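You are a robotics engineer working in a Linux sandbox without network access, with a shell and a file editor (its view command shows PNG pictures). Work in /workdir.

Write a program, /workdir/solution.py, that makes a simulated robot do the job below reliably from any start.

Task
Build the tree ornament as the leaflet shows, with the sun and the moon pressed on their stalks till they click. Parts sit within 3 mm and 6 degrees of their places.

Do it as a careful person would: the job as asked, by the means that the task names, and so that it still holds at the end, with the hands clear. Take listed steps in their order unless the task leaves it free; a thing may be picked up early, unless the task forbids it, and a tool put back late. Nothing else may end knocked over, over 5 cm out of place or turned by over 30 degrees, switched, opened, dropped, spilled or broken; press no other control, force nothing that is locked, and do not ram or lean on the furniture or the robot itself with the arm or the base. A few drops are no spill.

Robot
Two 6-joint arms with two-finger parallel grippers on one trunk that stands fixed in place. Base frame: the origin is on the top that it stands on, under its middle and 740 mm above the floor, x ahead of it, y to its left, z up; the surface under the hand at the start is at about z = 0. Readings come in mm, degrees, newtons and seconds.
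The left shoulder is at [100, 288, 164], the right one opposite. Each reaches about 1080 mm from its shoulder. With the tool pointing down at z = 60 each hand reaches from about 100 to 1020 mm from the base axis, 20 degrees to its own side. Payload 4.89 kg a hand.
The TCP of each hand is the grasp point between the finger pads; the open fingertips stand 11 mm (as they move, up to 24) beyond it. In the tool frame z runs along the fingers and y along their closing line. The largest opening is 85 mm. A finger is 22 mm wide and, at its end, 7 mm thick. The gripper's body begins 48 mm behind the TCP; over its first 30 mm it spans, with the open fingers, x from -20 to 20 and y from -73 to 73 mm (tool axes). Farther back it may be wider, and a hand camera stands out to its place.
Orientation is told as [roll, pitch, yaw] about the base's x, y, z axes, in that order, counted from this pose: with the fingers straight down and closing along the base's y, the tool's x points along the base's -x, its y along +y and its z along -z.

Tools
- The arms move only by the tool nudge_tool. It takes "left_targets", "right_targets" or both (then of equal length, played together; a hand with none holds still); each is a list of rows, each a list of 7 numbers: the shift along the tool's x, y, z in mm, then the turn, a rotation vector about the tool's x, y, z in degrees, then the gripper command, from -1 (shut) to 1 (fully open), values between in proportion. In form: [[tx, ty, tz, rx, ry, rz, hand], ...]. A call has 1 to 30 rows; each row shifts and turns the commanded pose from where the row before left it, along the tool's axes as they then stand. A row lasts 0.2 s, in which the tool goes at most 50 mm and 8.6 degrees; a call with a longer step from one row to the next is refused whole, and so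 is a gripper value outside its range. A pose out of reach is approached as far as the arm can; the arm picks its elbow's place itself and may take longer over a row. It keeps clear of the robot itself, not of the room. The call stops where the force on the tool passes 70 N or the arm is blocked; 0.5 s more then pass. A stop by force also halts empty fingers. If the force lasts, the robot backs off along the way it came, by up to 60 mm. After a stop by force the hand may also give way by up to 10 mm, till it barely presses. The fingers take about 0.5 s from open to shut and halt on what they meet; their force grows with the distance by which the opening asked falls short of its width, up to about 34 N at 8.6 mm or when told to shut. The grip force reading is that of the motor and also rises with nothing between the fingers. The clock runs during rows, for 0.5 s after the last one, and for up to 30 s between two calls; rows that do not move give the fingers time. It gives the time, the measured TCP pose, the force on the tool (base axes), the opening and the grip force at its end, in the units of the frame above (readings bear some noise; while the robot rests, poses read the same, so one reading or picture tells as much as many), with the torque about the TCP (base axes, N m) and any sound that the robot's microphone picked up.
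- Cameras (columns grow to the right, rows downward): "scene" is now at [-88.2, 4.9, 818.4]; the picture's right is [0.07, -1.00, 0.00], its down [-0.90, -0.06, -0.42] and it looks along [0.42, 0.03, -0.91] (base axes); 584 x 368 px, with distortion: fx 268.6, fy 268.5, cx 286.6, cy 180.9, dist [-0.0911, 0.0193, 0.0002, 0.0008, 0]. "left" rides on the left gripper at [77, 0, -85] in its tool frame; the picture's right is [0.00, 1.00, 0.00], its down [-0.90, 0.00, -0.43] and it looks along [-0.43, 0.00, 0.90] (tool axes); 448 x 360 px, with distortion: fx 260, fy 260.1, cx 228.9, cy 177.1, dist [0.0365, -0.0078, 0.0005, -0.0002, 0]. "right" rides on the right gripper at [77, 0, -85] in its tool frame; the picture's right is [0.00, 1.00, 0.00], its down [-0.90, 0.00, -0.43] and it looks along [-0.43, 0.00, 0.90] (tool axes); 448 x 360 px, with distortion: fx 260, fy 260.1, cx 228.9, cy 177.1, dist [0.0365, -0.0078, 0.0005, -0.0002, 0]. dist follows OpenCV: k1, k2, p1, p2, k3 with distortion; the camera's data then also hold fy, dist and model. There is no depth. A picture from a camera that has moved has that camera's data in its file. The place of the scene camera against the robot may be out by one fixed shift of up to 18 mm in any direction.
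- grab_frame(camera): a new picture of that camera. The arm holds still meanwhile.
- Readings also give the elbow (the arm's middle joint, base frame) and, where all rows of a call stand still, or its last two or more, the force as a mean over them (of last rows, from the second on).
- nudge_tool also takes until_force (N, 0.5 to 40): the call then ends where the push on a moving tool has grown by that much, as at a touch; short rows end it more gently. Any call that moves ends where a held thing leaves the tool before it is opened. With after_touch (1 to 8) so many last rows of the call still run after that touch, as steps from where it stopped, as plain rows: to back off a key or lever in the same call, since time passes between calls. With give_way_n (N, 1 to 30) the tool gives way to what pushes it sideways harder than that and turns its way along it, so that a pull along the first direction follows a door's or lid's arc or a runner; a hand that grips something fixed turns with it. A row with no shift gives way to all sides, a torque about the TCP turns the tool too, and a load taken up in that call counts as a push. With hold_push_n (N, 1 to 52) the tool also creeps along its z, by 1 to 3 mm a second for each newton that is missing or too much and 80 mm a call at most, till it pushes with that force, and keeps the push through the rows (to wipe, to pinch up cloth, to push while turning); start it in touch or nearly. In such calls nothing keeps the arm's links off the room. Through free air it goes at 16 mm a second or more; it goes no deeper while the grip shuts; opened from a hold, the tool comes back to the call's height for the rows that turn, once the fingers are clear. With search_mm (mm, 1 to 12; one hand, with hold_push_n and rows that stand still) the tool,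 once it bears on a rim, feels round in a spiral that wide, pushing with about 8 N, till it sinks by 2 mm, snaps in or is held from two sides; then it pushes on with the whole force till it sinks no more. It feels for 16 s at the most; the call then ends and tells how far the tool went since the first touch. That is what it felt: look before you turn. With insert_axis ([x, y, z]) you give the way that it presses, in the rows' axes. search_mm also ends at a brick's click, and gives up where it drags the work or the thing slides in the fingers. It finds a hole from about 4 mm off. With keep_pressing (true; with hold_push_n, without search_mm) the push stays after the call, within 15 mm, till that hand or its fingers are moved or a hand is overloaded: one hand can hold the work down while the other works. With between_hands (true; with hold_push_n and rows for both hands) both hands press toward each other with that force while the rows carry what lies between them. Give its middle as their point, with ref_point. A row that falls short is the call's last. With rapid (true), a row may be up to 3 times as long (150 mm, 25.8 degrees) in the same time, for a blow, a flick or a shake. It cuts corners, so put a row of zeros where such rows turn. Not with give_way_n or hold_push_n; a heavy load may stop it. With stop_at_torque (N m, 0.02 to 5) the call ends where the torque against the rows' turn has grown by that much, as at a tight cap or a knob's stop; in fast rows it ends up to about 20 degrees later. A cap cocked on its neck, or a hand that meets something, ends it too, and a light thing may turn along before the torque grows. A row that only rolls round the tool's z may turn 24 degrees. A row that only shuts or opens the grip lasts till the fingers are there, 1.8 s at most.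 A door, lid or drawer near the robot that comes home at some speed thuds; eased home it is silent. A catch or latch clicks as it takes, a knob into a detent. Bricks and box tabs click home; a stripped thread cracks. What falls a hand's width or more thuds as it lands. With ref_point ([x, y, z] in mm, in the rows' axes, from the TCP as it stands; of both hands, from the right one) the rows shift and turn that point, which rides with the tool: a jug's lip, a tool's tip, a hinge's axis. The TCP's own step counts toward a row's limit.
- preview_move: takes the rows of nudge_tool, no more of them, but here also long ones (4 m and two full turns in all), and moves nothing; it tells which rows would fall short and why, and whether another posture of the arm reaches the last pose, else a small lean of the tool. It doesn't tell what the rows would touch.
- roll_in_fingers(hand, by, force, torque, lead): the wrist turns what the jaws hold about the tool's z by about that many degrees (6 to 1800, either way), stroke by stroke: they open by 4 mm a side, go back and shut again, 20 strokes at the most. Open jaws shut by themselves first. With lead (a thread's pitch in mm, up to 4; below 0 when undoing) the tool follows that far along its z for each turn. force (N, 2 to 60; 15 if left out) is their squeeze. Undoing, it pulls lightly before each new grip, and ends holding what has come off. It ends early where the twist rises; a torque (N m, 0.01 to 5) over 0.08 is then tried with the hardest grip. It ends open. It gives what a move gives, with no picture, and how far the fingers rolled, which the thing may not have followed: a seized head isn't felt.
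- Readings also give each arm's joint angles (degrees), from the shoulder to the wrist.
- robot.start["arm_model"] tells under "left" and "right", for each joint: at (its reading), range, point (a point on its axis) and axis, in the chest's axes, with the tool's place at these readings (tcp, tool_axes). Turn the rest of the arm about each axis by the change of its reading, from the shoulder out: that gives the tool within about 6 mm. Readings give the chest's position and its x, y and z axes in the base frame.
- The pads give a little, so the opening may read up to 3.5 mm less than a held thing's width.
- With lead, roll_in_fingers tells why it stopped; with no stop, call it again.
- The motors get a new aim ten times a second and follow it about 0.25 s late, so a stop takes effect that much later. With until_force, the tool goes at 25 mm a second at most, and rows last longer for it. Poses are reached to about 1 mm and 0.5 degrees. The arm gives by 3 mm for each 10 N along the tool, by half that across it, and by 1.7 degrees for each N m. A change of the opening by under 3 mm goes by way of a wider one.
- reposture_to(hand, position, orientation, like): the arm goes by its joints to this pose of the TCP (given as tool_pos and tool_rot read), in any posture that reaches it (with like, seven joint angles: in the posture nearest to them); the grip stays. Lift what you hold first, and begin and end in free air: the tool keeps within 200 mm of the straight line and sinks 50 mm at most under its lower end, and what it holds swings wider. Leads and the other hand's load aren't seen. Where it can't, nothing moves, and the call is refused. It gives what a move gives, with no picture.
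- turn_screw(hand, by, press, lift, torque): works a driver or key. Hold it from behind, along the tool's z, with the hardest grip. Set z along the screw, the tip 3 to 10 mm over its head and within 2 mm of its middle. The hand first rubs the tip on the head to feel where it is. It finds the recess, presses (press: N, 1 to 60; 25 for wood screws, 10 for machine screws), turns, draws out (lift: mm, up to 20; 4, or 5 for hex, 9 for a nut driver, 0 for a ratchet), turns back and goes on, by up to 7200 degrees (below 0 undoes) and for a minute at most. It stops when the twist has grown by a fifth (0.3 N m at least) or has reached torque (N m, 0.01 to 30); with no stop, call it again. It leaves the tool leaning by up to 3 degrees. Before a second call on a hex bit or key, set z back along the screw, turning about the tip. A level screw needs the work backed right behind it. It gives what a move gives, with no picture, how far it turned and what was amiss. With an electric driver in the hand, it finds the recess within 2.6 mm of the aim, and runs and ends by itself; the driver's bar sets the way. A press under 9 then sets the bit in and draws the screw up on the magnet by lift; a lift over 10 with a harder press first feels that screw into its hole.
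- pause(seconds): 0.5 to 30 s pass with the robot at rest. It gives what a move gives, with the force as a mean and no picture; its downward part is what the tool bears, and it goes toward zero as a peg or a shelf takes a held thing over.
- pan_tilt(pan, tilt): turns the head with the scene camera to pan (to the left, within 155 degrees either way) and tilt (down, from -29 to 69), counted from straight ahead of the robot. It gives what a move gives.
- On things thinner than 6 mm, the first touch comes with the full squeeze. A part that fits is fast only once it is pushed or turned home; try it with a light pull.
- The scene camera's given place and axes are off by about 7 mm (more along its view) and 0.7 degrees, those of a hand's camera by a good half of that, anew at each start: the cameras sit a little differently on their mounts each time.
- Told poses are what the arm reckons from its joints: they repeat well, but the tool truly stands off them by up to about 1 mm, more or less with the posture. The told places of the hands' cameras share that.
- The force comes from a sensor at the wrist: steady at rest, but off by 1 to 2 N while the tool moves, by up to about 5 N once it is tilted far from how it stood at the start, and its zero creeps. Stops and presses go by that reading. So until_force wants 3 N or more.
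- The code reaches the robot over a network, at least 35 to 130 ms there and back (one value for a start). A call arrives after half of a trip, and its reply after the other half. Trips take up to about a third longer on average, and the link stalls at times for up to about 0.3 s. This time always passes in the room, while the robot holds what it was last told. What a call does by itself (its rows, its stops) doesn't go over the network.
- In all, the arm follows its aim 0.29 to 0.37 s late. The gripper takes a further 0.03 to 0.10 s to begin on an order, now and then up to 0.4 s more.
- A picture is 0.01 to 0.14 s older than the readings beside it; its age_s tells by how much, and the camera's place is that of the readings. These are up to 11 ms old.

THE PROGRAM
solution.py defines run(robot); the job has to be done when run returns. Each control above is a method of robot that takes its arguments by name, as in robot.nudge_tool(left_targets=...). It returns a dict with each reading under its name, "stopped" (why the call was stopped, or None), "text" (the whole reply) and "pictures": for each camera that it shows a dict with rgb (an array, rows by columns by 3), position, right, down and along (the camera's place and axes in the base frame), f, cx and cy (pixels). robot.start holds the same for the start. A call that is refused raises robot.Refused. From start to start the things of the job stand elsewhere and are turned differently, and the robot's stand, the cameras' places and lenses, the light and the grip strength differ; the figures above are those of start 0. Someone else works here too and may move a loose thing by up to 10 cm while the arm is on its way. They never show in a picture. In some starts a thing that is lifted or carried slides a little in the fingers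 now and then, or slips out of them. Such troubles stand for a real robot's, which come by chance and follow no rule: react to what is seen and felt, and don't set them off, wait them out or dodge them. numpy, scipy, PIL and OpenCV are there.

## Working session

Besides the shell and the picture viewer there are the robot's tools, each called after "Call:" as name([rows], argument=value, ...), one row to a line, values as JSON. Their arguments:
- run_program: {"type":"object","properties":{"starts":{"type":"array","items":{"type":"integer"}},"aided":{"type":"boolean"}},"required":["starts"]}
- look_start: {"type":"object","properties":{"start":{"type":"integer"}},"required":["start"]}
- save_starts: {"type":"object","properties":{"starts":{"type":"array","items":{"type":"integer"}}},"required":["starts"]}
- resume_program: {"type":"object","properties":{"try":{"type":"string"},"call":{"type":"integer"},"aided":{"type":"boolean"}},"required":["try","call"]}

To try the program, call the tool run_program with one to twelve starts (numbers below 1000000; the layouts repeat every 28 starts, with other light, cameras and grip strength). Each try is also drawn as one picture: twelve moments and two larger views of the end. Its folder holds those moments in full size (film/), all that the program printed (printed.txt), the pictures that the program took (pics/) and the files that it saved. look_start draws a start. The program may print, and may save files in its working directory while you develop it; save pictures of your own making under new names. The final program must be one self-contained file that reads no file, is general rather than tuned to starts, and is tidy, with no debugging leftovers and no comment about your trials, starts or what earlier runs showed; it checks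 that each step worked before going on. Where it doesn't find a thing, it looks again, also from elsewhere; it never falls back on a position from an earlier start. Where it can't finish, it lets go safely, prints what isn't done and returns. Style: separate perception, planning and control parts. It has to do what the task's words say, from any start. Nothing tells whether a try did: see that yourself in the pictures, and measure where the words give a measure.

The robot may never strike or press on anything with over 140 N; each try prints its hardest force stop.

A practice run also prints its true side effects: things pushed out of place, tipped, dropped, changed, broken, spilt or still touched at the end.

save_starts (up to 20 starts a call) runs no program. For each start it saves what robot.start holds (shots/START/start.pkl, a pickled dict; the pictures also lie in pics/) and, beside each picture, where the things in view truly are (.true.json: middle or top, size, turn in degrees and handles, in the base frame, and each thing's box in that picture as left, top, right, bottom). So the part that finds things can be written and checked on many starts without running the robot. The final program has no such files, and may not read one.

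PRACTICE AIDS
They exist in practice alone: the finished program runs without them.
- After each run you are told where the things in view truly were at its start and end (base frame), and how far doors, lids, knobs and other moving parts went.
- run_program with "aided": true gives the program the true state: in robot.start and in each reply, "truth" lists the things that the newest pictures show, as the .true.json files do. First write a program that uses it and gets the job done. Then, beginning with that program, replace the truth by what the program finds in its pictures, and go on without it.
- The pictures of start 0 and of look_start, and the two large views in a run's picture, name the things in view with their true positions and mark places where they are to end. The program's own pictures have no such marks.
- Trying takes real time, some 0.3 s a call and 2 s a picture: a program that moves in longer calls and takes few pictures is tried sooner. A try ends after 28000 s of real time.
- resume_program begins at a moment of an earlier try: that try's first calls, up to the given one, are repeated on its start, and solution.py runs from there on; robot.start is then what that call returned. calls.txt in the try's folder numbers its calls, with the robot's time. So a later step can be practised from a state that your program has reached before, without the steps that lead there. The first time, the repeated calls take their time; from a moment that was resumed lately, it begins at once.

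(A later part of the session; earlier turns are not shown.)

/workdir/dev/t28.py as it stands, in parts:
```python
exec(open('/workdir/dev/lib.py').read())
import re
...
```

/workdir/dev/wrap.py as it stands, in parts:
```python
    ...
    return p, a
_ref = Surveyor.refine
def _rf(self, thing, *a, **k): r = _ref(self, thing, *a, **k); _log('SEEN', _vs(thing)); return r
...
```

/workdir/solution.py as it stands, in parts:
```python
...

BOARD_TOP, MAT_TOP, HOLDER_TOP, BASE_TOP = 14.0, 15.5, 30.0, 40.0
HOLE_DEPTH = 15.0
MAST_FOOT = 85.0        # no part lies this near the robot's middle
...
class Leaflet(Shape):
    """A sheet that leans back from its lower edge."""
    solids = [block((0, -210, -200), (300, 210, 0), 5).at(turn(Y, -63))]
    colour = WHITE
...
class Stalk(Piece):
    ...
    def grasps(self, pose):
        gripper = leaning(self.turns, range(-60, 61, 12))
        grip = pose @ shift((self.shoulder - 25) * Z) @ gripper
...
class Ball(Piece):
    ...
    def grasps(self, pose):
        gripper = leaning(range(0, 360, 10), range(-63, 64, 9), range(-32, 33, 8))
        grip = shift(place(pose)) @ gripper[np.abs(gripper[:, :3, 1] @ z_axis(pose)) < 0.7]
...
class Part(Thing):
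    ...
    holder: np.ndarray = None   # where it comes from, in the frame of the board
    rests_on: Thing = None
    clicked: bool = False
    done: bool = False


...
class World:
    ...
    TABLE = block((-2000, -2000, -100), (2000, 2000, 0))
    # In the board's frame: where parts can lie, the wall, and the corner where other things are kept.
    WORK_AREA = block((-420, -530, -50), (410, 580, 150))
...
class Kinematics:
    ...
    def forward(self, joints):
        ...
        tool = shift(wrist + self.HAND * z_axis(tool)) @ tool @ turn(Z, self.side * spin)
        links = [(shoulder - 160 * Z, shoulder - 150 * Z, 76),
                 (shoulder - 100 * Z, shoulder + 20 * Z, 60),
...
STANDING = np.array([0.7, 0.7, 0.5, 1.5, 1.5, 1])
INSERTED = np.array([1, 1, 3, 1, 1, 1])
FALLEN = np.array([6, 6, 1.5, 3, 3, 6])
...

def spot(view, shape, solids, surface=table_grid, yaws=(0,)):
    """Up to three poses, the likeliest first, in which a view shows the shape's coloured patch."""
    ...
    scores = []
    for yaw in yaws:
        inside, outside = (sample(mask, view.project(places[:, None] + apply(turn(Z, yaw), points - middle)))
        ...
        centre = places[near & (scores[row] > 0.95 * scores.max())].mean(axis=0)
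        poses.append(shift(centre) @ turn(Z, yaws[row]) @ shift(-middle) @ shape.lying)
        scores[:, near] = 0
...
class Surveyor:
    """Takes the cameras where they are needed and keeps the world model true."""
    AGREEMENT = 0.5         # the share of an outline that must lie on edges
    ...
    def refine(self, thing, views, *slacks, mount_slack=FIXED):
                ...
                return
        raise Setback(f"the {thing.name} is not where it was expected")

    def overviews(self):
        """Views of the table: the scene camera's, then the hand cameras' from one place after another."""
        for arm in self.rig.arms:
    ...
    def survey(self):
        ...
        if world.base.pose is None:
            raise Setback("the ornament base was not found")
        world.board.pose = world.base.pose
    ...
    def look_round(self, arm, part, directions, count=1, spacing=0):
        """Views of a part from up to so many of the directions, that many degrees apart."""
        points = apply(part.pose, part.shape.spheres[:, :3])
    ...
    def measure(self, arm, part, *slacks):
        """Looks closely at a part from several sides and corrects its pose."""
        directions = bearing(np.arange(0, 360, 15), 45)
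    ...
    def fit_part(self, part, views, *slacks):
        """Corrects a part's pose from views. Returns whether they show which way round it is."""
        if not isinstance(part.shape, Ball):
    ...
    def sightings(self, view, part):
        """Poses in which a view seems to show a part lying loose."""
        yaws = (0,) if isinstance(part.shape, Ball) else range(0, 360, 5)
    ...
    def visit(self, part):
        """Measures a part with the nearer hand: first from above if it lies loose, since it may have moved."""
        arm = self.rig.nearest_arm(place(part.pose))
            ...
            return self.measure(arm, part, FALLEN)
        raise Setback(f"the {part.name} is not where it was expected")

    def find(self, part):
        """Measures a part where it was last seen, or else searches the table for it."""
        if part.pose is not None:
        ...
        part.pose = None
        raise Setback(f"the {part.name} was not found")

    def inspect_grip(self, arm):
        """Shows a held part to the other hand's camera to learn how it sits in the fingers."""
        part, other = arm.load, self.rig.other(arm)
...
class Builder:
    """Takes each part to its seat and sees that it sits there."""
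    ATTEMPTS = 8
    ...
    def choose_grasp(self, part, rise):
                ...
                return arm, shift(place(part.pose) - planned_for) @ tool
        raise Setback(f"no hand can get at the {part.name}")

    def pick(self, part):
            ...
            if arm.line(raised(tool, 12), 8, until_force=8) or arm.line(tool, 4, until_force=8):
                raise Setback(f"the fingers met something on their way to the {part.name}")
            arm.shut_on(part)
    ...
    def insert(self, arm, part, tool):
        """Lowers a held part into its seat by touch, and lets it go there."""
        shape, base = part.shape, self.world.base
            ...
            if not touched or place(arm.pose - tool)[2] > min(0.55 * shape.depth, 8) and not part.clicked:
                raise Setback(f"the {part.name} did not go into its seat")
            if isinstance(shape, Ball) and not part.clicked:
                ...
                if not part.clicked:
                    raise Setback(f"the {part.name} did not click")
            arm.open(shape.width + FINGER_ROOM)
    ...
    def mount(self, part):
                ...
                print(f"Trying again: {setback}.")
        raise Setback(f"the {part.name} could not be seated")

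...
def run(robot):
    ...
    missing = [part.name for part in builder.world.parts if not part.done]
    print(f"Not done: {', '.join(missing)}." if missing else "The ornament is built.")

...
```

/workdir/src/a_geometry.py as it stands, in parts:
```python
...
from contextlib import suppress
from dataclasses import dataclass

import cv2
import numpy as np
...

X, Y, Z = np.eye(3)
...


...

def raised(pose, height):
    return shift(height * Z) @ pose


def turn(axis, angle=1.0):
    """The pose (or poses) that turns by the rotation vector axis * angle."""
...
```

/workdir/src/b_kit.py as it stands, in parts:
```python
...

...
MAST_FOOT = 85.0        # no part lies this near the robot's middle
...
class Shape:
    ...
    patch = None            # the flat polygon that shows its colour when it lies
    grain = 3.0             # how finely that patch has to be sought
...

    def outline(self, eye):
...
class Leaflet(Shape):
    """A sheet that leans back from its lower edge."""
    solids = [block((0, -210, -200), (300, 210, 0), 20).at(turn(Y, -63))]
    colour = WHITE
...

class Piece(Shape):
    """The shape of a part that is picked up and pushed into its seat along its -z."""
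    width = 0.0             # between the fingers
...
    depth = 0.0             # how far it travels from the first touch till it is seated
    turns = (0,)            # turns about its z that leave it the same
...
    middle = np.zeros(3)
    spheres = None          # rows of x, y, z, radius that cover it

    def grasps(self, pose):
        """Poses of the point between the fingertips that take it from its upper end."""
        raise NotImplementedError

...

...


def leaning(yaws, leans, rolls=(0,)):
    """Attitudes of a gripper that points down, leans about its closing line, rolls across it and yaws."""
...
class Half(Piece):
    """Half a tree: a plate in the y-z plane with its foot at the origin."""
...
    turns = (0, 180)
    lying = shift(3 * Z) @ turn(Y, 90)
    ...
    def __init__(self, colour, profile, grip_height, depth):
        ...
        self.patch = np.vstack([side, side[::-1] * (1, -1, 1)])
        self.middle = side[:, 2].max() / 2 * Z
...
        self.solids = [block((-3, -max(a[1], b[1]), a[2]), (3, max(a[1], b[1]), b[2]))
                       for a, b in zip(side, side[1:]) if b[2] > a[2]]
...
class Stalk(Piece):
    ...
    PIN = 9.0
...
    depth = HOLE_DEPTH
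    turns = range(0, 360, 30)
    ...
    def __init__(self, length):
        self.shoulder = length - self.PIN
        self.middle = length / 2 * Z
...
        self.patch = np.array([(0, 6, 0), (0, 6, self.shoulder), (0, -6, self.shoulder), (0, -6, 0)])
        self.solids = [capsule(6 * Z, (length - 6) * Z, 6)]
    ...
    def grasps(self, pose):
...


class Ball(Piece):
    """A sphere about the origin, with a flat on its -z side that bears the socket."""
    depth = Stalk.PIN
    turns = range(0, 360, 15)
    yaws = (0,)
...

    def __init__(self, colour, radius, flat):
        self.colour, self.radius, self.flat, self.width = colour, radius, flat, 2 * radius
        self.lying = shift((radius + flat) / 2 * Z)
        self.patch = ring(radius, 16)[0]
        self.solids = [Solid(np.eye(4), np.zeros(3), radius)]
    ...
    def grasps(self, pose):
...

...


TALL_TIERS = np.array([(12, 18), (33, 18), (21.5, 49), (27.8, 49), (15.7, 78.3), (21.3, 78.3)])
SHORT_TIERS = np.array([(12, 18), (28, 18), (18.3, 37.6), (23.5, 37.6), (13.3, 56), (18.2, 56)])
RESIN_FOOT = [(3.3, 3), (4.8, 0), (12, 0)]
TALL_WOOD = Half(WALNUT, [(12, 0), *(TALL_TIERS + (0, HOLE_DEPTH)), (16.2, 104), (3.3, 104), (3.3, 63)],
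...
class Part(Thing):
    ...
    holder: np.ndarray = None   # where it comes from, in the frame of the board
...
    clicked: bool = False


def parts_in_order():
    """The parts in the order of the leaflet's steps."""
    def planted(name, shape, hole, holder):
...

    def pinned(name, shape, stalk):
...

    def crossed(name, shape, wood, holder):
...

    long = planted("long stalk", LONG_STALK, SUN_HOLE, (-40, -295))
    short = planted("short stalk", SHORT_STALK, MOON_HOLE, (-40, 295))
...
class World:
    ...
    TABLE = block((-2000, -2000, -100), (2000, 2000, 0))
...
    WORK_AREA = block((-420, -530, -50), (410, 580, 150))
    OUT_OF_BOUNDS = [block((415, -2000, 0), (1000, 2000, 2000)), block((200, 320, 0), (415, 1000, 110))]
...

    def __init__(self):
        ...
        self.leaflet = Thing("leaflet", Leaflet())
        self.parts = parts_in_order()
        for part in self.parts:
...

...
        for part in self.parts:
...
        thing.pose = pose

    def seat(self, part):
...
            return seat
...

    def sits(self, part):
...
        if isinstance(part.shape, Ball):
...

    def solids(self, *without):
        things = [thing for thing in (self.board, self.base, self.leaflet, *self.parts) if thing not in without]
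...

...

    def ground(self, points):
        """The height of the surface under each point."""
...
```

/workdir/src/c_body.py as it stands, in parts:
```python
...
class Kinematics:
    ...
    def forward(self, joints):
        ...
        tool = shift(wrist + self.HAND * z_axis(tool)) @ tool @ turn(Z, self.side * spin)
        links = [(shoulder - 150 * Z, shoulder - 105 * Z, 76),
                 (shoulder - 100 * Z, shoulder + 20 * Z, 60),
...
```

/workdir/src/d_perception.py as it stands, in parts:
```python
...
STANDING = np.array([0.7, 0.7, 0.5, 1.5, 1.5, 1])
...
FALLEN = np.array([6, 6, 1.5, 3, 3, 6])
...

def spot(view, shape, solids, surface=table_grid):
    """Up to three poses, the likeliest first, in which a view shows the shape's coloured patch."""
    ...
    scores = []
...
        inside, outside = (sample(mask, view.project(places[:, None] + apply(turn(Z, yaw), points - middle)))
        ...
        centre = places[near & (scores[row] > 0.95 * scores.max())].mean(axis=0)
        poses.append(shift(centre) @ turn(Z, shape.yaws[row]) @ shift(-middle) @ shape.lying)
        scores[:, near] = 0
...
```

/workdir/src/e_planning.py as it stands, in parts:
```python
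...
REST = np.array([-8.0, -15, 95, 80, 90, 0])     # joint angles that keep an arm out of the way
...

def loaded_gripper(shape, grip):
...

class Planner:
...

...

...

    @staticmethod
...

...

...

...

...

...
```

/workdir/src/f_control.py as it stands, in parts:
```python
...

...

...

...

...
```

```bash
cd /workdir && cp -r src /tmp/src_before && cat > /tmp/e1.py <<'P'
import sys; sys.path.insert(0,'/workdir/dev')
from ed import *
# ---- geometry / kit
sub('a_geometry.py','X, Y, Z = np.eye(3)\n','X, Y, Z = np.eye(3)\nCHANCE = np.random.default_rng(0)\n')
sub('b_kit.py','''    grain = 3.0             # how finely that patch has to be sought
''','''    grain = 3.0             # how finely that patch has to be sought
    yaws = range(-45, 46, 3)        # how it may be turned when it lies
    agreement = 0.5         # the share of its outline that must lie on edges in a picture
''')
sub('b_kit.py','(300, 210, 0), 5).at','(300, 210, 0), 20).at')
between('b_kit.py','class Piece(Shape):','def leaning(','''class Piece(Shape):
    """The shape of a part that is picked up and pushed into its seat along its -z."""
    width = 0.0             # between the fingers
    foot_width = 0.0        # the same when it is taken by its foot
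    depth = 0.0             # how far it travels from the first touch till it is seated
    turns = (0,)            # turns about its z that leave it the same
    yaws = range(0, 360, 5)
    middle = np.zeros(3)
    spheres = None          # rows of x, y, z, radius that cover it

    def grasps(self, pose):
        """Poses of the point between the fingertips that take it from its upper end."""
        raise NotImplementedError

    def has_fallen(self, pose):
        return z_axis(pose) @ Z < 0.7

    def foot_grasps(self, pose):
        """Poses of the point between the fingertips that take it by its foot when it has fallen."""
        lengthwise = z_axis(pose)
        yaw = np.degrees(np.arctan2(lengthwise[1], lengthwise[0]))
        tips = apply(pose, np.outer(self.foot_holds, Z)) - (place(self.lying)[2] - 2.7) * Z
        return np.reshape(shift(tips)[:, None] @ leaning((yaw, yaw + 180), (0,)), (-1, 4, 4))


''')
sub('b_kit.py','''    foot_width = 0.0        # the same when it is taken by its foot
''','''    foot_width = 0.0        # the same when it is taken by its foot
    foot_holds = ()         # how far from its lower end that can be
''')
sub('b_kit.py','''    width = 6.0
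''','''    width, foot_width = 6.0, 24.0
''')
sub('b_kit.py','''        self.middle = side[:, 2].max() / 2 * Z
''','''        self.middle = side[:, 2].max() / 2 * Z
        self.foot_holds = np.arange(side[side[:, 1].argmax(), 2] - 14, 0, -5)
''')
sub('b_kit.py','''    width = 12.0
''','''    width = foot_width = 12.0
''')
sub('b_kit.py','''        self.middle = length / 2 * Z
''','''        self.middle = length / 2 * Z
        self.foot_holds = np.arange(length - 90, 0, -10)
''')
between('b_kit.py','''        gripper = leaning(self.turns, range(-60, 61, 12))''','\n\nclass Ball','''        return pose @ shift((self.shoulder - 25) * Z) @ leaning(self.turns, range(-36, 37, 12)) @ shift(14 * Z)
''')
sub('b_kit.py','''    turns = range(0, 360, 15)

    def __init__(self, colour, radius''','''    turns = range(0, 360, 15)
    yaws = (0,)
    agreement = 0.62

    def __init__(self, colour, radius''')
between('b_kit.py','''        gripper = leaning(range(0, 360, 10), range(-63''','\n\nTALL_TIERS','''        """Deep grasps from straight above, and a random choice of others for tight places."""
        deepest = self.flat - 4.5
        low, high = (0, -35, -65, -4, 4), (360, 35, 65, 4, deepest)
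        yaw, roll, lean, aside, reach = CHANCE.uniform(low, high, (12000, 5)).T
        others = turn(Z, yaw) @ turn(X, roll) @ turn(Y, 180 + lean) @ shift(np.outer(aside, X) + np.outer(reach, Z))
        grasps = np.vstack([leaning(range(0, 360, 10), (0,)) @ shift(deepest * Z), others])
        return shift(place(pose)) @ grasps[np.abs(grasps[:, :3, 1] @ z_axis(pose)) < 0.6]

    def has_fallen(self, pose):
        return False
''')
sub('b_kit.py','''    rests_on: Thing = None
    clicked: bool = False
    done: bool = False
''','''    stalk: Thing = None         # what a ball is pressed on
    stands_in: Thing = None     # the board till it is taken, the base once it is seated
    clicked: bool = False
''')
between('b_kit.py','    def planted(','    long = planted','''    def planted(name, shape, hole, holder):
        return Part(name, shape, seat=shift((*hole, BASE_TOP - HOLE_DEPTH)), holder=shift((*holder, BOARD_TOP)))

    def pinned(name, shape, stalk):
        return Part(name, shape, seat=stalk.seat @ shift((stalk.shape.shoulder + shape.flat) * Z), stalk=stalk)

    def crossed(name, shape, wood, holder):
        seat = wood.seat @ shift(HOLE_DEPTH * Z) @ turn(Z, 90)
        return Part(name, shape, seat=seat, holder=shift((*holder, BOARD_TOP)))

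''')
sub('b_kit.py','BOARD_TOP, MAT_TOP, HOLDER_TOP, BASE_TOP = 14.0, 15.5, 30.0, 40.0\nHOLE_DEPTH = 15.0','BOARD_TOP, MAT_TOP, BASE_TOP = 14.0, 15.5, 40.0\nHOLE_DEPTH, HOLDER_HEIGHT = 15.0, 16.0')
sub('b_kit.py','HOLDER_TOP','HOLDER_HEIGHT',2)
between('b_kit.py','''        self.parts = parts_in_order()''','    def solids(self, *without)','''        self.parts = parts_in_order()
        for part in self.parts:
            part.stands_in = None if part.holder is None else self.board

    def move(self, thing, pose):
        """Gives a thing a new pose. The parts that stand in it go along."""
        for part in self.parts:
            if part.stands_in is thing:
                part.pose = pose @ (part.holder if thing is self.board else inv(thing.pose) @ part.pose)
        thing.pose = pose

    def seat(self, part):
        """Where a part belongs. A ball's seat follows the lean of its stalk."""
        seat = self.base.pose @ part.seat
        if part.stalk is None:
            return seat
        on_stalk = part.stalk.pose @ inv(part.stalk.seat) @ part.seat
        return raised(on_stalk, place(seat - on_stalk)[2])

    def sits(self, part):
        """Whether a part, as last measured, is in its seat."""
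        seat = self.seat(part)
        offset = apply(part.pose - seat, [part.shape.middle])[0]
        if isinstance(part.shape, Ball):
            return part.clicked and norm(offset) < 5
        return norm(offset[:2]) < 3.5 and offset[2] < 3 and angle_between(z_axis(part.pose), z_axis(seat)) < 6

''')
sub('b_kit.py','''    def ground(self, points):''','''    def spare_spots(self):
        spots = apply(self.board.pose, self.SPARE_SPOTS)
        return np.c_[spots[:, :2], self.ground(spots)]

    def ground(self, points):''')
sub('b_kit.py','''(415, 1000, 110))]
''','''(415, 1000, 110))]
    SPARE_SPOTS = [(-25, 48, 0), (-25, -48, 0), (-115, 0, 0), (120, 100, 0), (120, -100, 0)]
''')
sub('b_kit.py',"# In the board's frame: where parts can lie, the wall, and the corner where other things are kept.","# In the board's frame: where parts can lie; the wall and the corner where other things are kept;\n    # places where a ball can be set down.")
sub('e_planning.py','''def raised(pose, height):
    return shift(height * Z) @ pose


''','')
sub('a_geometry.py','''def turn(axis''','''def raised(pose, height):
    return shift(height * Z) @ pose


def turn(axis''')
# ---- body
sub('c_body.py','(shoulder - 160 * Z, shoulder - 150 * Z, 76)','(shoulder - 150 * Z, shoulder - 105 * Z, 76)')
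# ---- perception
sub('d_perception.py','surface=table_grid, yaws=(0,)):','surface=table_grid):')
sub('d_perception.py','for yaw in yaws:','for yaw in shape.yaws:')
sub('d_perception.py','turn(Z, yaws[row])','turn(Z, shape.yaws[row])')
sub('d_perception.py','INSERTED = np.array([1, 1, 3, 1, 1, 1])','INSERTED = np.array([1, 1, 2.5, 1, 1, 1])')
P
python /tmp/e1.py && grep -h "FIT \(SUN\|MOON\)" runs/01[0-3]*/log.txt | awk '{for(i=1;i<=NF;i++) if($i=="agree") print $4, i-5, $(i+1)}' | sort -k3 -n | head -30 | tr '\n' ';'; OMP_NUM_THREADS=1 python dev/t28.py 2>&1 | grep -A1 "none\|s0\|s1\|link0" | head -20
```

```text
MOON 1 0.00;MOON 1 0.00;MOON 1 0.00;MOON 1 0.00;MOON 1 0.00;MOON 1 0.00;MOON 1 0.00;MOON 1 0.00;MOON 3 0.10;MOON 3 0.10;MOON 3 0.13;MOON 1 0.15;MOON 3 0.16;MOON 1 0.20;MOON 1 0.20;MOON 1 0.20;MOON 3 0.20;MOON 3 0.22;MOON 3 0.23;MOON 3 0.23;MOON 3 0.23;MOON 1 0.24;MOON 1 0.25;MOON 3 0.25;MOON 3 0.26;MOON 3 0.27;MOON 3 0.28;MOON 1 0.33;MOON 3 0.34;MOON 1 0.35;own none: 0
 gaps pct [-4.3  10.19 14.05 17.25 20.73 23.4  26.8 ]
--
other none: 0
 gaps pct [  0.9    6.87  11.17  15.65  18.3   22.7  125.3 ]
   ('s0', 'tip', ' the other arm') 1 12.4 12.4 12.4
   ('s1', 'b48', ' the other arm') 1 8.9 8.9 8.9
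   ('s1', 'b50', ' the other arm') 1 5.2 5.2 5.2
   ('s1', 'knuckle', "e robot's body") 6 7.4 20.3 23.1
   ('s1', 'tip', "e robot's body") 6 17.1 25.0 26.0
   ('s4', 'b48', ' the other arm') 5 15.5 16.6 22.5
--
hands none: 100
Traceback (most recent call last):
--
    print(k,'none:',sum(x is None for x in v)); v=sorted([x for x in v if x],key=lambda x:x[0]); print(' gaps pct',np.percentile([x[0] for x in v],[0,10,25,50,75,90,100]))
                                                                                                                   ~~~~~~~~~~~~~^^^^^^^^^^^^^^^^^^^^^^^^^^^^^^^^^^^^^^^^^^
```

```bash
cd /workdir && python - <<'P'
import glob,re,numpy as np
A={}
for f in sorted(glob.glob('runs/01[0-3]*/log.txt')):
    L=open(f).read().split('\n')
    for i,l in enumerate(L):
        m=re.search(r'FIT (SUN|MOON) \[(.*?)\] agree (\S+)',l)
        if m and 'SEEN' in L[i+1]:
            A.setdefault((m[1],len(m[2].split(','))),[]).append(float(m[3]))
for k,v in A.items(): print(k,len(v),sorted(v)[:12])
P
```

```text
('MOON', 3) 30 [0.53, 0.77, 0.77, 0.78, 0.81, 0.82, 0.84, 0.84, 0.85, 0.85, 0.85, 0.86]
('MOON', 2) 14 [0.83, 0.85, 0.87, 0.87, 0.88, 0.9, 0.92, 0.93, 0.93, 0.93, 0.94, 0.96]
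('SUN', 3) 8 [0.76, 0.78, 0.79, 0.82, 0.83, 0.86, 0.87, 0.91]
('SUN', 1) 2 [0.7, 0.7]
('SUN', 2) 10 [0.61, 0.77, 0.78, 0.79, 0.81, 0.87, 0.88, 0.88, 0.88, 0.97]
('MOON', 1) 6 [0.74, 0.76, 0.86, 0.92, 0.96, 0.96]
```

```bash
cd /workdir && cat > /tmp/e2.py <<'P'
import sys; sys.path.insert(0,'/workdir/dev')
from ed import *
sub('b_kit.py','''    yaws = (0,)
    agreement = 0.62
''','''    yaws = (0,)
''')
sub('b_kit.py','''        self.lying = shift((radius + flat) / 2 * Z)
''','''        self.agreement = 0.62 if colour is WHITE else 0.5       # many other things are white
        self.lying = shift((radius + flat) / 2 * Z)
''')
sub('b_kit.py','''    def foot_grasps(self, pose):''','''    def grip_width(self, pose):
        return self.foot_width if self.has_fallen(pose) else self.width

    def foot_grasps(self, pose):''')
sub('b_kit.py','''    clicked: bool = False
''','''    clicked: bool = False

    def lies_loose(self):
        return not self.clicked if isinstance(self.shape, Ball) else self.shape.has_fallen(self.pose)
''')
sub('b_kit.py','''    def spare_spots(self):''','''    def stands_true(self, part):
        """Whether a part stands upright. A ball does if it lies as low as only its flat allows."""
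        height = place(part.pose)[2] - self.ground(place(part.pose))
        return z_axis(part.pose) @ Z > 0.98 and (part.stalk is None or height < place(part.shape.lying)[2])

    def spare_spots(self):''')
sub('b_kit.py',"# places where a ball can be set down.","# places where a ball can be set down, and where a long part can.")
sub('b_kit.py','''(120, -100, 0)]
''','''(120, -100, 0)]
    SPARE_STRIP = shift((-115, -60, BOARD_TOP)) @ turn(Z, 90)
''')
# ---- planning
sub('e_planning.py','ALOFT = np.array([30.0,','ALOFT = np.array([60.0,')
between('e_planning.py','def loaded_gripper','class Planner','''def working_gripper(width):
    """Spheres that cover the gripper as it shuts on a part or lets it go."""
    return np.unique(np.vstack([gripper_spheres(width + room) for room in (0, FINGER_ROOM)]), axis=0)


''')
sub('e_planning.py','    OWN_BODY_GAP, OTHER_ARM_GAP = 32.0, 30.0\n','    SELF_GAP = 25.0         # the robot lets no arm come nearer to itself\n')
between('e_planning.py','        return np.min([gap_to(self.solids, centres, radii), keels','\n    def price','''        itself = np.min([*own, other], axis=0) - self.SELF_GAP
        return np.min([gap_to(self.solids, centres, radii), keels, itself], axis=0)
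''')
between('e_planning.py','    @staticmethod\n    def _facing','    def viewpoint','''    @staticmethod
    def _facing(points, axis, targets, directions, attitudes=ATTITUDES):
        """Tool poses that bring points of the tool frame to targets, and by how many degrees an
        axis of that frame then misses the nearest of the directions."""
        tools = np.reshape(shift(targets)[..., None, :, :] @ attitudes @ shift(-points)[..., None, :, :], (-1, 4, 4))
        return tools, angle_between(tools[:, None, :3, :3] @ axis, directions).min(axis=1)

''')
between('e_planning.py','    def display(','    def set_down','''    def display(self, shape, grip, carried):
        """A tool pose that shows a held part to the other hand, and the direction to see it from:
        a ball from below the fingertips, any other part from the side."""
        across = self.kinematics.side * Y
        middle, where = apply(grip, [shape.middle]), MEETING_PLACE - 40 * across
        if isinstance(shape, Ball):
            sideways = np.vstack([ATTITUDES @ turn(Z, spin) for spin in (90, -90)])
            tools, misses = self._facing(middle, Z, where, across, sideways)
            tool = self.cheapest(tools, misses - tilt(tools) / 4, carried, FREE_GAP)
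            return tool, z_axis(tool)
        tools, misses = self._facing(middle, Y, where, np.array([across, -across]))
        return self.cheapest(tools, misses + 0.3 * tilt(tools), carried, FREE_GAP), across

    def offering(self, grip, carried):
        """A tool pose that holds a part upright by its foot, for the other hand to take."""
        tools = raised(shift(MEETING_PLACE), -110) @ turn(Z, np.arange(0, 360, 10)) @ inv(grip)
        return self.cheapest(tools, angle_between(z_axis(tools), X + self.kinematics.side * Y), carried, FREE_GAP)

    def placement(self, shape, grip, seat):
        """The best tool pose that holds a part in a seat, or None."""
        tools = seat @ turn(Z, shape.turns) @ inv(grip)
        costs = np.where(tilt(tools) < 45, tilt(tools), np.inf)
        costs = self.price(tools, costs, working_gripper(shape.width), WORK_GAP, shape.depth + HOVER)
        return tools[costs.argmin()] if np.isfinite(costs).any() else None

    def grasp(self, shape, pose, seat, rise):
        """The best tool pose for taking a part, or None. One that can also seat it comes first."""
        width = shape.grip_width(pose)
        tools = shape.foot_grasps(pose) if shape.has_fallen(pose) else shape.grasps(pose)
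        tools = tools @ shift(-fingertip(width) * Z)
        aside, _, beyond = apply(inv(tools) @ pose, [shape.middle])[:, 0].T
        costs = angle_between(z_axis(tools), -z_axis(pose)) + 0.3 * tilt(tools) + 2 * beyond + np.abs(aside)
        costs = self.price(tools, costs, working_gripper(width), WORK_GAP, rise)
        ranked = tools[np.argsort(costs)[:min(20, np.isfinite(costs).sum())]]
        seating = (tool for tool in ranked if self.placement(shape, inv(tool) @ pose, seat) is not None)
        return next(chain(seating, ranked), None)

''')
sub('e_planning.py','working_gripper(ball)','working_gripper(ball.width)')
sub('e_planning.py','''        for live in np.array_split(order, 1 + len(order) // 200):
''','''        for first in range(0, len(order), 200):
            live = order[first:first + 200]
''')
between('e_planning.py','        high = np.array([[pan','\n    def _shortest_way','''        high = np.array([[pan, *REST[1:5], spin] for pan in (*ends[:, 0], 15) for spin in ends[:, 5]])
        rocked = [high[:4] + (0, lift, -lift, 0, 0, 0) for lift in (14, -27)]       # these lift the keels
        return np.vstack([beside[allowed], high, *rocked, (ends + high[[0, 3]]) / 2])
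''')
sub('a_geometry.py','from dataclasses import dataclass\n','from dataclasses import dataclass\nfrom itertools import chain\n')
# ---- control
sub('f_control.py','''        self.sure_of_grip = False
        self._read(robot.start)''','''        self.load_width = 0.0
        self.sure_of_grip = False
        self._read(robot.start)''')
sub('f_control.py','''        self.pose = shift(reply[f"{self.hand}_tool_pos"]) @ turn(Z, yaw) @ turn(Y, pitch) @ turn(X, roll) @ POINTING_DOWN
''','''        turned = turn(Z, yaw) @ turn(Y, pitch) @ turn(X, roll)
        self.pose = shift(reply[f"{self.hand}_tool_pos"]) @ turned @ POINTING_DOWN
''')
between('f_control.py','''        if self.load:
            return loaded_gripper''','    def follow','''        if not self.load:
            return gripper_spheres(self.asked_opening)
        centres, radii = np.hsplit(self.load.shape.spheres, [3])
        return np.vstack([gripper_spheres(self.load_width), np.c_[apply(self.grip, centres), radii]])

    def spheres(self, joints=None):
        """Spheres that cover the arm and its gripper, as it stands or in another posture."""
        return self.kinematics.spheres(self.joints if joints is None else joints, gripper_spheres(self.opening))[0]

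''')
sub('f_control.py','part.shape.width - 4.5','self.load_width - 4.5')
between('f_control.py','    def open(self, opening)','\nclass Rig','''    def release(self):
        self.load, self.asked_opening = None, self.load_width + FINGER_ROOM
        self.follow([self.pose])

    def shut_on(self, part, grip):
        self.load_width, self.asked_opening = part.shape.grip_width(part.pose), 0.0
        self.follow([self.pose] * 2)
        if not -4.0 < self.opening - self.load_width < 2.0:
            self.release()
            raise Setback(f"the fingers did not shut on the {part.name}")
        self.load, self.grip, part.stands_in = part, grip, None

''')
between('f_control.py','    def planner(self','    def travel','''    def planner(self, arm, *without, other_at=None):
        solids = self.world.solids(arm.load, *without)
        return Planner(arm.kinematics, arm.joints, solids, self.other(arm).spheres(other_at))

''')
P
python /tmp/e2.py
cat > src/g_job.py <<'P'
# ======================================================================================
# The job
# ======================================================================================

class Surveyor:
    """Takes the cameras where they are needed and keeps the world model true."""

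    def __init__(self, rig, world):
        self.rig, self.world = rig, world
        self.sure_of_kit = False

    def fit(self, thing, views, *slacks, guesses=(), mount_slack=FIXED):
        """A thing's pose as the views show it, within the first slack that makes its outline fit."""
        solids = self.world.solids(thing) + MAST
        for slack in slacks:
            fits = [fit_outline(views, thing.shape, guess, slack, solids, mount_slack)
                    for guess in (thing.pose, *guesses)]
            pose, agreement = max(fits, key=lambda fit: fit[1])
            if agreement > thing.shape.agreement:
                return pose
        raise Setback(f"the {thing.name} is not where it was expected")

    def refine(self, thing, views, *slacks, **options):
        self.world.move(thing, self.fit(thing, views, *slacks, **options))

    def overviews(self):
        """Views of the table: the scene camera's, then the hand cameras' from one place after another."""
        for arm in self.rig.arms:
            self.rig.park(arm)
        yield self.rig.view("scene")
        for arm in self.rig.arms:
            for x, y, azimuth in ((200, 330, 0), (430, 300, 180), (400, 60, 180), (90, 130, 0)):
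                point = np.array([x, -arm.kinematics.side * y, BASE_TOP + 5])
                self.rig.give_room(arm)
                with suppress(Setback):
                    yield self.rig.look(arm, point[None], bearing(azimuth, 20), 330)

    def survey(self):
        """Finds the kit and the leaflet, and calibrates the cameras on the kit."""
        world = self.world
        self.rig.robot.pan_tilt(pan=0, tilt=66)
        overviews = self.overviews()
        scene = next(overviews)
        self.spot_large(world.leaflet, scene)
        if not any(self.spot_large(world.base, view) for view in chain([scene], overviews)):
            raise Setback("the ornament base was not found")
        if world.board.pose is None:
            world.move(world.board, world.base.pose)
        for arm in self.rig.arms:
            self.calibrate(arm)
        self.refine(world.board, [scene], FIXED, mount_slack=SCENE_MOUNT)
        self.rig.mounts["scene"] = scene.mount
        self.spot_large(world.leaflet, scene)
        for part in world.parts:
            if part.pose is None:
                part.pose = next(iter(self.sightings(part, scene)), None)
        self.sure_of_kit = True

    def spot_large(self, thing, view):
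        """Takes a rough pose for the base or the leaflet from a view. Returns whether it shows there."""
        poses = spot(view, thing.shape, MAST)
        if poses:
            self.world.move(thing, poses[0])
        return bool(poses)

    def calibrate(self, arm):
        """Fits a hand camera's mount, the base's pose and the board's to views from several sides."""
        base, side = self.world.base, arm.kinematics.side
        self.rig.give_room(arm)
        views = [self.rig.look(arm, apply(base.pose, [45 * Z]), bearing(180, 20), 290)]
        self.spot_large(base, views[0])
        views += [self.rig.look(arm, apply(base.pose, [45 * Z]), bearing(side * azimuth, slant), 230)
                  for azimuth, slant in ((-100, 50), (170, 40), (70, 25))]
        self.refine(base, views, SPOTTED, mount_slack=HAND_MOUNT)
        self.rig.mounts[arm.hand] = views[0].mount
        self.refine(self.world.board, views, MEASURED, 5 * SPOTTED, guesses=[base.pose])

    def check_base(self, arm):
        """Corrects the base's pose from where a hand now is. If it is gone, a new survey is due."""
        self.sure_of_kit = False
        self.refine(self.world.base, [self.rig.view(arm.hand)], MEASURED)
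        self.sure_of_kit = True

    def check_unmoved(self, arm, part):
        """Makes sure, as far as a hand's camera now sees it, that a part still lies where it did."""
        view = self.rig.view(arm.hand)
        if len(view.visible_outline(part.shape, part.pose, self.world.solids(part))[0]) > 30:
            self.fit(part, [view], MEASURED)

    def look_round(self, arm, part, directions, count, spacing=0):
        """Views of a part from up to so many of the directions, that many degrees apart."""
        points = apply(part.pose, part.shape.spheres[:, :3])
        views = []
        while len(views) < count and len(directions):
            views.append(self.rig.look(arm, points, directions, 160 + norm(np.ptp(points, axis=0)) / 3, part))
            angles = angle_between(directions, views[-1].eye - points.mean(axis=0))
            directions = directions[angles > max(spacing, angles.min())]
        return views

    def measure(self, arm, part, *slacks):
        """Looks closely at a part from several sides and corrects its pose."""
        directions = bearing(np.arange(0, 360, 15), 45)
        if isinstance(part.shape, Half):
            directions = directions[np.abs(directions @ part.pose[:3, 0]) > 0.45]
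        if isinstance(part.shape, Ball) and part.lies_loose():
            views = self.look_round(arm, part, bearing(np.arange(0, 360, 15), 56), 3, 70)
        else:
            views = self.look_round(arm, part, directions, 2, 50)
        self.refine_part(part, views, *slacks)

    def refine_part(self, part, views, *slacks):
        """Corrects a part's pose from views. Returns whether they show which way round it is."""
        if not isinstance(part.shape, Ball):
            self.refine(part, views, *slacks)
            return True
        self.refine(part, views, *(slack * (1, 1, 1, 0, 0, 0) for slack in slacks))
        socket = find_socket(views, part.shape, place(part.pose), self.world.solids(part))
        if socket is not None:
            part.pose = shift(place(part.pose)) @ turn_onto(-Z, socket)
        return socket is not None

    def sightings(self, part, view):
        """Poses in which a view seems to show a part lying loose."""
        return spot(view, part.shape, self.world.solids(part) + MAST, self.world.surface)

    def visit(self, part):
        """Measures a part with the nearer hand: first from above if it lies loose, since it may have moved."""
        arm = self.rig.nearest_arm(place(part.pose))
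        self.rig.give_room(arm)
        if not part.lies_loose():
            self.measure(arm, part, STANDING, DISTURBED)
            return
        poses = self.sightings(part, self.rig.look(arm, apply(part.pose, [part.shape.middle]), Z, 230, part))
        if not poses:
            raise Setback(f"the {part.name} is not where it was expected")
        if norm(place(poses[0] - part.pose)) > 6 or not isinstance(part.shape, Ball):
            part.pose = poses[0]
        self.measure(arm, part, FALLEN)

    def find(self, part):
        """Measures a part where it was last seen, or else searches the table for it."""
        last_known = part.pose, part.clicked
        if part.pose is not None:
            with suppress(Setback):
                return self.visit(part)
        for view in self.overviews():
            for pose in self.sightings(part, view):
                part.pose, part.clicked = pose, False
                with suppress(Setback):
                    return self.visit(part)
                part.pose, part.clicked = last_known
        self.sure_of_kit = False
        raise Setback(f"the {part.name} was not found")

    def inspect_grip(self, arm):
        """Shows a held part to the other hand's camera to learn how it sits in the fingers."""
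        part, other = arm.load, self.rig.other(arm)
        tool, front = self.rig.planner(arm).display(part.shape, arm.grip, arm.carried())
        self.rig.travel(arm, tool)
        views = self.look_round(other, part, front + np.outer((0.65, -0.65), tool[:3, 0]), 2)
        slack = DISTURBED if isinstance(part.shape, Ball) else DISPLAYED
        arm.sure_of_grip = self.refine_part(part, views, slack, 3 * slack)
        seen = inv(arm.pose) @ part.pose
        under_a_pad = turn(X, 90)       # where a ball's socket is if it does not show
        arm.grip = shift(place(seen) * (1, 0, 1)) @ (attitude(seen) if arm.sure_of_grip else under_a_pad)
        self.rig.give_room(arm)


class Builder:
    """Takes each part to its seat and sees that it sits there."""
    ATTEMPTS = 10

    def __init__(self, robot):
        self.world = World()
        self.rig = Rig(robot, self.world)
        self.surveyor = Surveyor(self.rig, self.world)
        self.troubles = Setback, robot.Refused

    def take(self, arm, part, tool, rise):
        """Takes a part from above, from where it lies or stands or out of the other hand, and lifts it."""
        giver = self.rig.other(arm)
        arm.asked_opening = part.shape.grip_width(part.pose) + FINGER_ROOM
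        self.rig.travel(arm, raised(tool, rise + 15))
        if part.lies_loose():
            self.surveyor.check_unmoved(arm, part)
        try:
            if arm.line(raised(tool, 12), 8, until_force=8) or arm.line(tool, 4, until_force=8):
                raise Setback(f"the fingers met something on their way to the {part.name}")
            arm.shut_on(part, inv(tool) @ part.pose)
            arm.sure_of_grip = self.world.stands_true(part) and not giver.load
            if giver.load:
                giver.release()
        finally:
            arm.rise(rise)

    def pick(self, part):
        """Takes a part with the nearer arm if it can, else with the farther one. Returns that arm."""
        shape, seat, near = part.shape, self.world.seat(part), self.rig.nearest_arm(place(part.pose))
        over_seat = norm(place(part.pose - seat)[:2]) < 10
        rise = HOVER + max(HOLE_DEPTH, shape.depth * over_seat)
        for arm, posture in ((near, REST), (self.rig.other(near), REST), (self.rig.other(near), ALOFT)):
            tool = self.rig.planner(arm, part, other_at=posture).grasp(shape, part.pose, seat, rise)
            if tool is not None:
                self.rig.give_room(arm, posture)
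                planned_for = place(part.pose)
                if arm is not near:
                    self.surveyor.measure(arm, part, MEASURED)
                self.take(arm, part, shift(place(part.pose) - planned_for) @ tool, rise)
                return arm
        raise Setback(f"no hand can get at the {part.name}")

    def hand_over(self, giver):
        """Passes a part that was taken by its foot to the other hand, upright. Returns that arm."""
        part, taker = giver.load, self.rig.other(giver)
        self.rig.give_room(giver)
        self.rig.travel(giver, self.rig.planner(giver).offering(giver.grip, giver.carried()))
        self.surveyor.measure(taker, part, DISTURBED, 3 * DISTURBED)
        giver.grip = inv(giver.pose) @ part.pose
        rise = HOLE_DEPTH + HOVER
        tool = self.rig.planner(taker, part).grasp(part.shape, part.pose, self.world.seat(part), rise)
        if tool is None:
            raise Setback(f"the {taker.hand} hand cannot take over the {part.name}")
        self.take(taker, part, tool, rise)
        self.rig.give_room(taker)
        return taker

    def insert(self, arm, tool):
        """Lowers a held part into its seat by touch, and lets it go there."""
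        part, shape = arm.load, arm.load.shape
        in_seat = inv(self.world.seat(part)) @ tool
        self.rig.travel(arm, raised(tool, shape.depth + HOVER))
        arm.line(raised(tool, shape.depth + HOVER), 4)
        self.surveyor.check_base(arm)
        tool = self.world.seat(part) @ in_seat
        arm.sure_of_grip = False
        try:
            self.push_home(arm, tool)
            arm.release()
            part.pose = self.world.seat(part)
        finally:
            arm.line(raised(tool, shape.depth + HOVER) if arm.load else raised(arm.pose, 60), 10)

    @staticmethod
    def push_home(arm, tool):
        """Goes down to a tool pose till the held part bears in its seat; a ball, till it clicks."""
        part, shape = arm.load, arm.load.shape

        def stuck():
            return not part.clicked and place(arm.pose - tool)[2] > min(0.55 * shape.depth, 8)

        arm.line(raised(tool, shape.depth + 12), 4, until_force=6)
        touched = arm.line(raised(tool, -10), 3 if shape.depth < 20 else 4, until_force=6)
        if stuck():
            arm.feel_for_hole(8)
        if stuck() or not (touched or part.clicked):
            raise Setback(f"the {part.name} did not go into its seat")
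        if isinstance(shape, Ball) and not part.clicked:
            arm.line(raised(arm.pose, -8), 2, until_force=22)
            if not part.clicked:
                raise Setback(f"the {part.name} did not click")

    def set_down(self, arm):
        """Lets a held part go: a ball on a spare spot with its flat nearer the table, to be taken
        again; any other part in its holder, or lying if it is held by its foot."""
        part, planner, board = arm.load, self.rig.planner(arm), self.world.board
        if isinstance(part.shape, Ball):
            tool = planner.set_down(part.shape, arm.grip, self.world.spare_spots())
        else:
            rest = World.SPARE_STRIP @ part.shape.lying if arm.holds_by_foot() else part.holder
            tool = planner.placement(part.shape, arm.grip, board.pose @ rest)
        if tool is None:
            raise Setback(f"there is no place for the {part.name}")
        self.rig.travel(arm, raised(tool, HOLDER_HEIGHT + HOVER))
        arm.lower_and_release(HOLDER_HEIGHT + HOVER + 2)

    def deliver(self, arm):
        """Seats a held part and measures it there. One that cannot be seated as it is held is set down."""
        part = arm.load

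        def placement():
            return self.rig.planner(arm).placement(part.shape, arm.grip, self.world.seat(part))

        tool = placement()
        if tool is not None and not arm.sure_of_grip:
            self.surveyor.inspect_grip(arm)
            tool = placement()
        if tool is None:
            self.set_down(arm)
            raise Setback(f"the {part.name} has to be taken another way")
        self.insert(arm, tool)
        self.surveyor.measure(arm, part, INSERTED)

    def attempt(self, part):
        """Takes a part, from wherever it is now, to its seat."""
        if not self.surveyor.sure_of_kit:
            self.surveyor.survey()
        arm = next((arm for arm in self.rig.arms if arm.load is part), None)
        if arm is None:
            self.surveyor.find(part)
            if self.world.sits(part):
                return
            arm = self.pick(part)
        self.deliver(self.hand_over(arm) if arm.holds_by_foot() else arm)
        if not self.world.sits(part):
            raise Setback(f"the {part.name} does not sit right")

    def mount(self, part):
        for _ in range(self.ATTEMPTS):
            try:
                self.attempt(part)
            except self.troubles as trouble:
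                print(f"Trying again: {trouble}.")
            else:
                part.stands_in = self.world.base
                return
        raise Setback(f"the {part.name} could not be seated")

    def clear_hands(self):
        """Sets down whatever is still held and takes both arms out of the way."""
        for arm in sorted(self.rig.arms, key=lambda arm: arm.load is not None):
            with suppress(*self.troubles):
                if arm.load:
                    self.set_down(arm)
            with suppress(*self.troubles):
                if arm.load:
                    arm.lower_and_release(place(arm.pose)[2])
                self.rig.park(arm)


def run(robot):
    builder = Builder(robot)
    world = builder.world
    try:
        for part in world.parts:
            builder.mount(part)
    except Setback as setback:
        print(f"Giving up: {setback}.")
    builder.clear_hands()
    missing = [part.name for part in world.parts if part.stands_in is not world.base]
    print(f"Not done: {', '.join(missing)}." if missing else "The ornament is built.")
P
python - <<'P'
import sys; sys.path.insert(0,'/workdir/dev')
from ed import *
sub('f_control.py','''    def shut_on(self''','''    def lower_and_release(self, farthest):
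        """Goes down till the load touches something, lets it go and draws back."""
        self.line(raised(self.pose, -farthest), 3, until_force=4)
        self.release()
        self.rise(45)

    def shut_on(self''')
sub('f_control.py','''    def spheres(self, joints=None)''','''    def holds_by_foot(self):
        return self.load.shape.has_fallen(POINTING_DOWN @ self.grip)

    def spheres(self, joints=None)''')
P
sed -i "s/^_ref = Surveyor.refine/_ref = Surveyor.refine/" dev/wrap.py; dev/build.sh; time dev/mocks.sh 0 - $(seq 0 27)
```

```text
1555 linesTraceback (most recent call last):
  File "/workdir/dev/mock.py", line 64, in <module>
    R=Mock(n,jit); t0=time.time()
  File "/workdir/dev/mock.py", line 8, in __init__
    w.board.pose=w.base.pose=shift(T['B']); L=T['ornament leaflet']; w.leaflet.pose=shift((*L['centre'][:2],0))@turn(Z,L['yaw']+90)@shift(-92*X); w.stand_parts_in_holders()
                                                                                                                                                  ^^^^^^^^^^^^^^^^^^^^^^^^
AttributeError: 'World' object has no attribute 'stand_parts_in_holders'
Traceback (most recent call last):
  File "/workdir/dev/mock.py", line 64, in <module>
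    R=Mock(n,jit); t0=time.time()
  File "/workdir/dev/mock.py", line 8, in __init__
    w.board.pose=w.base.pose=shift(T['B']); L=T['ornament leaflet']; w.leaflet.pose=shift((*L['centre'][:2],0))@turn(Z,L['yaw']+90)@shift(-92*X); w.stand_parts_in_holders()
                                                                                                                                                  ^^^^^^^^^^^^^^^^^^^^^^^^
AttributeError: 'World' object has no attribute 'stand_parts_in_holders'

real	0m0.388s
user	0m0.647s
sys	0m0.067s
```

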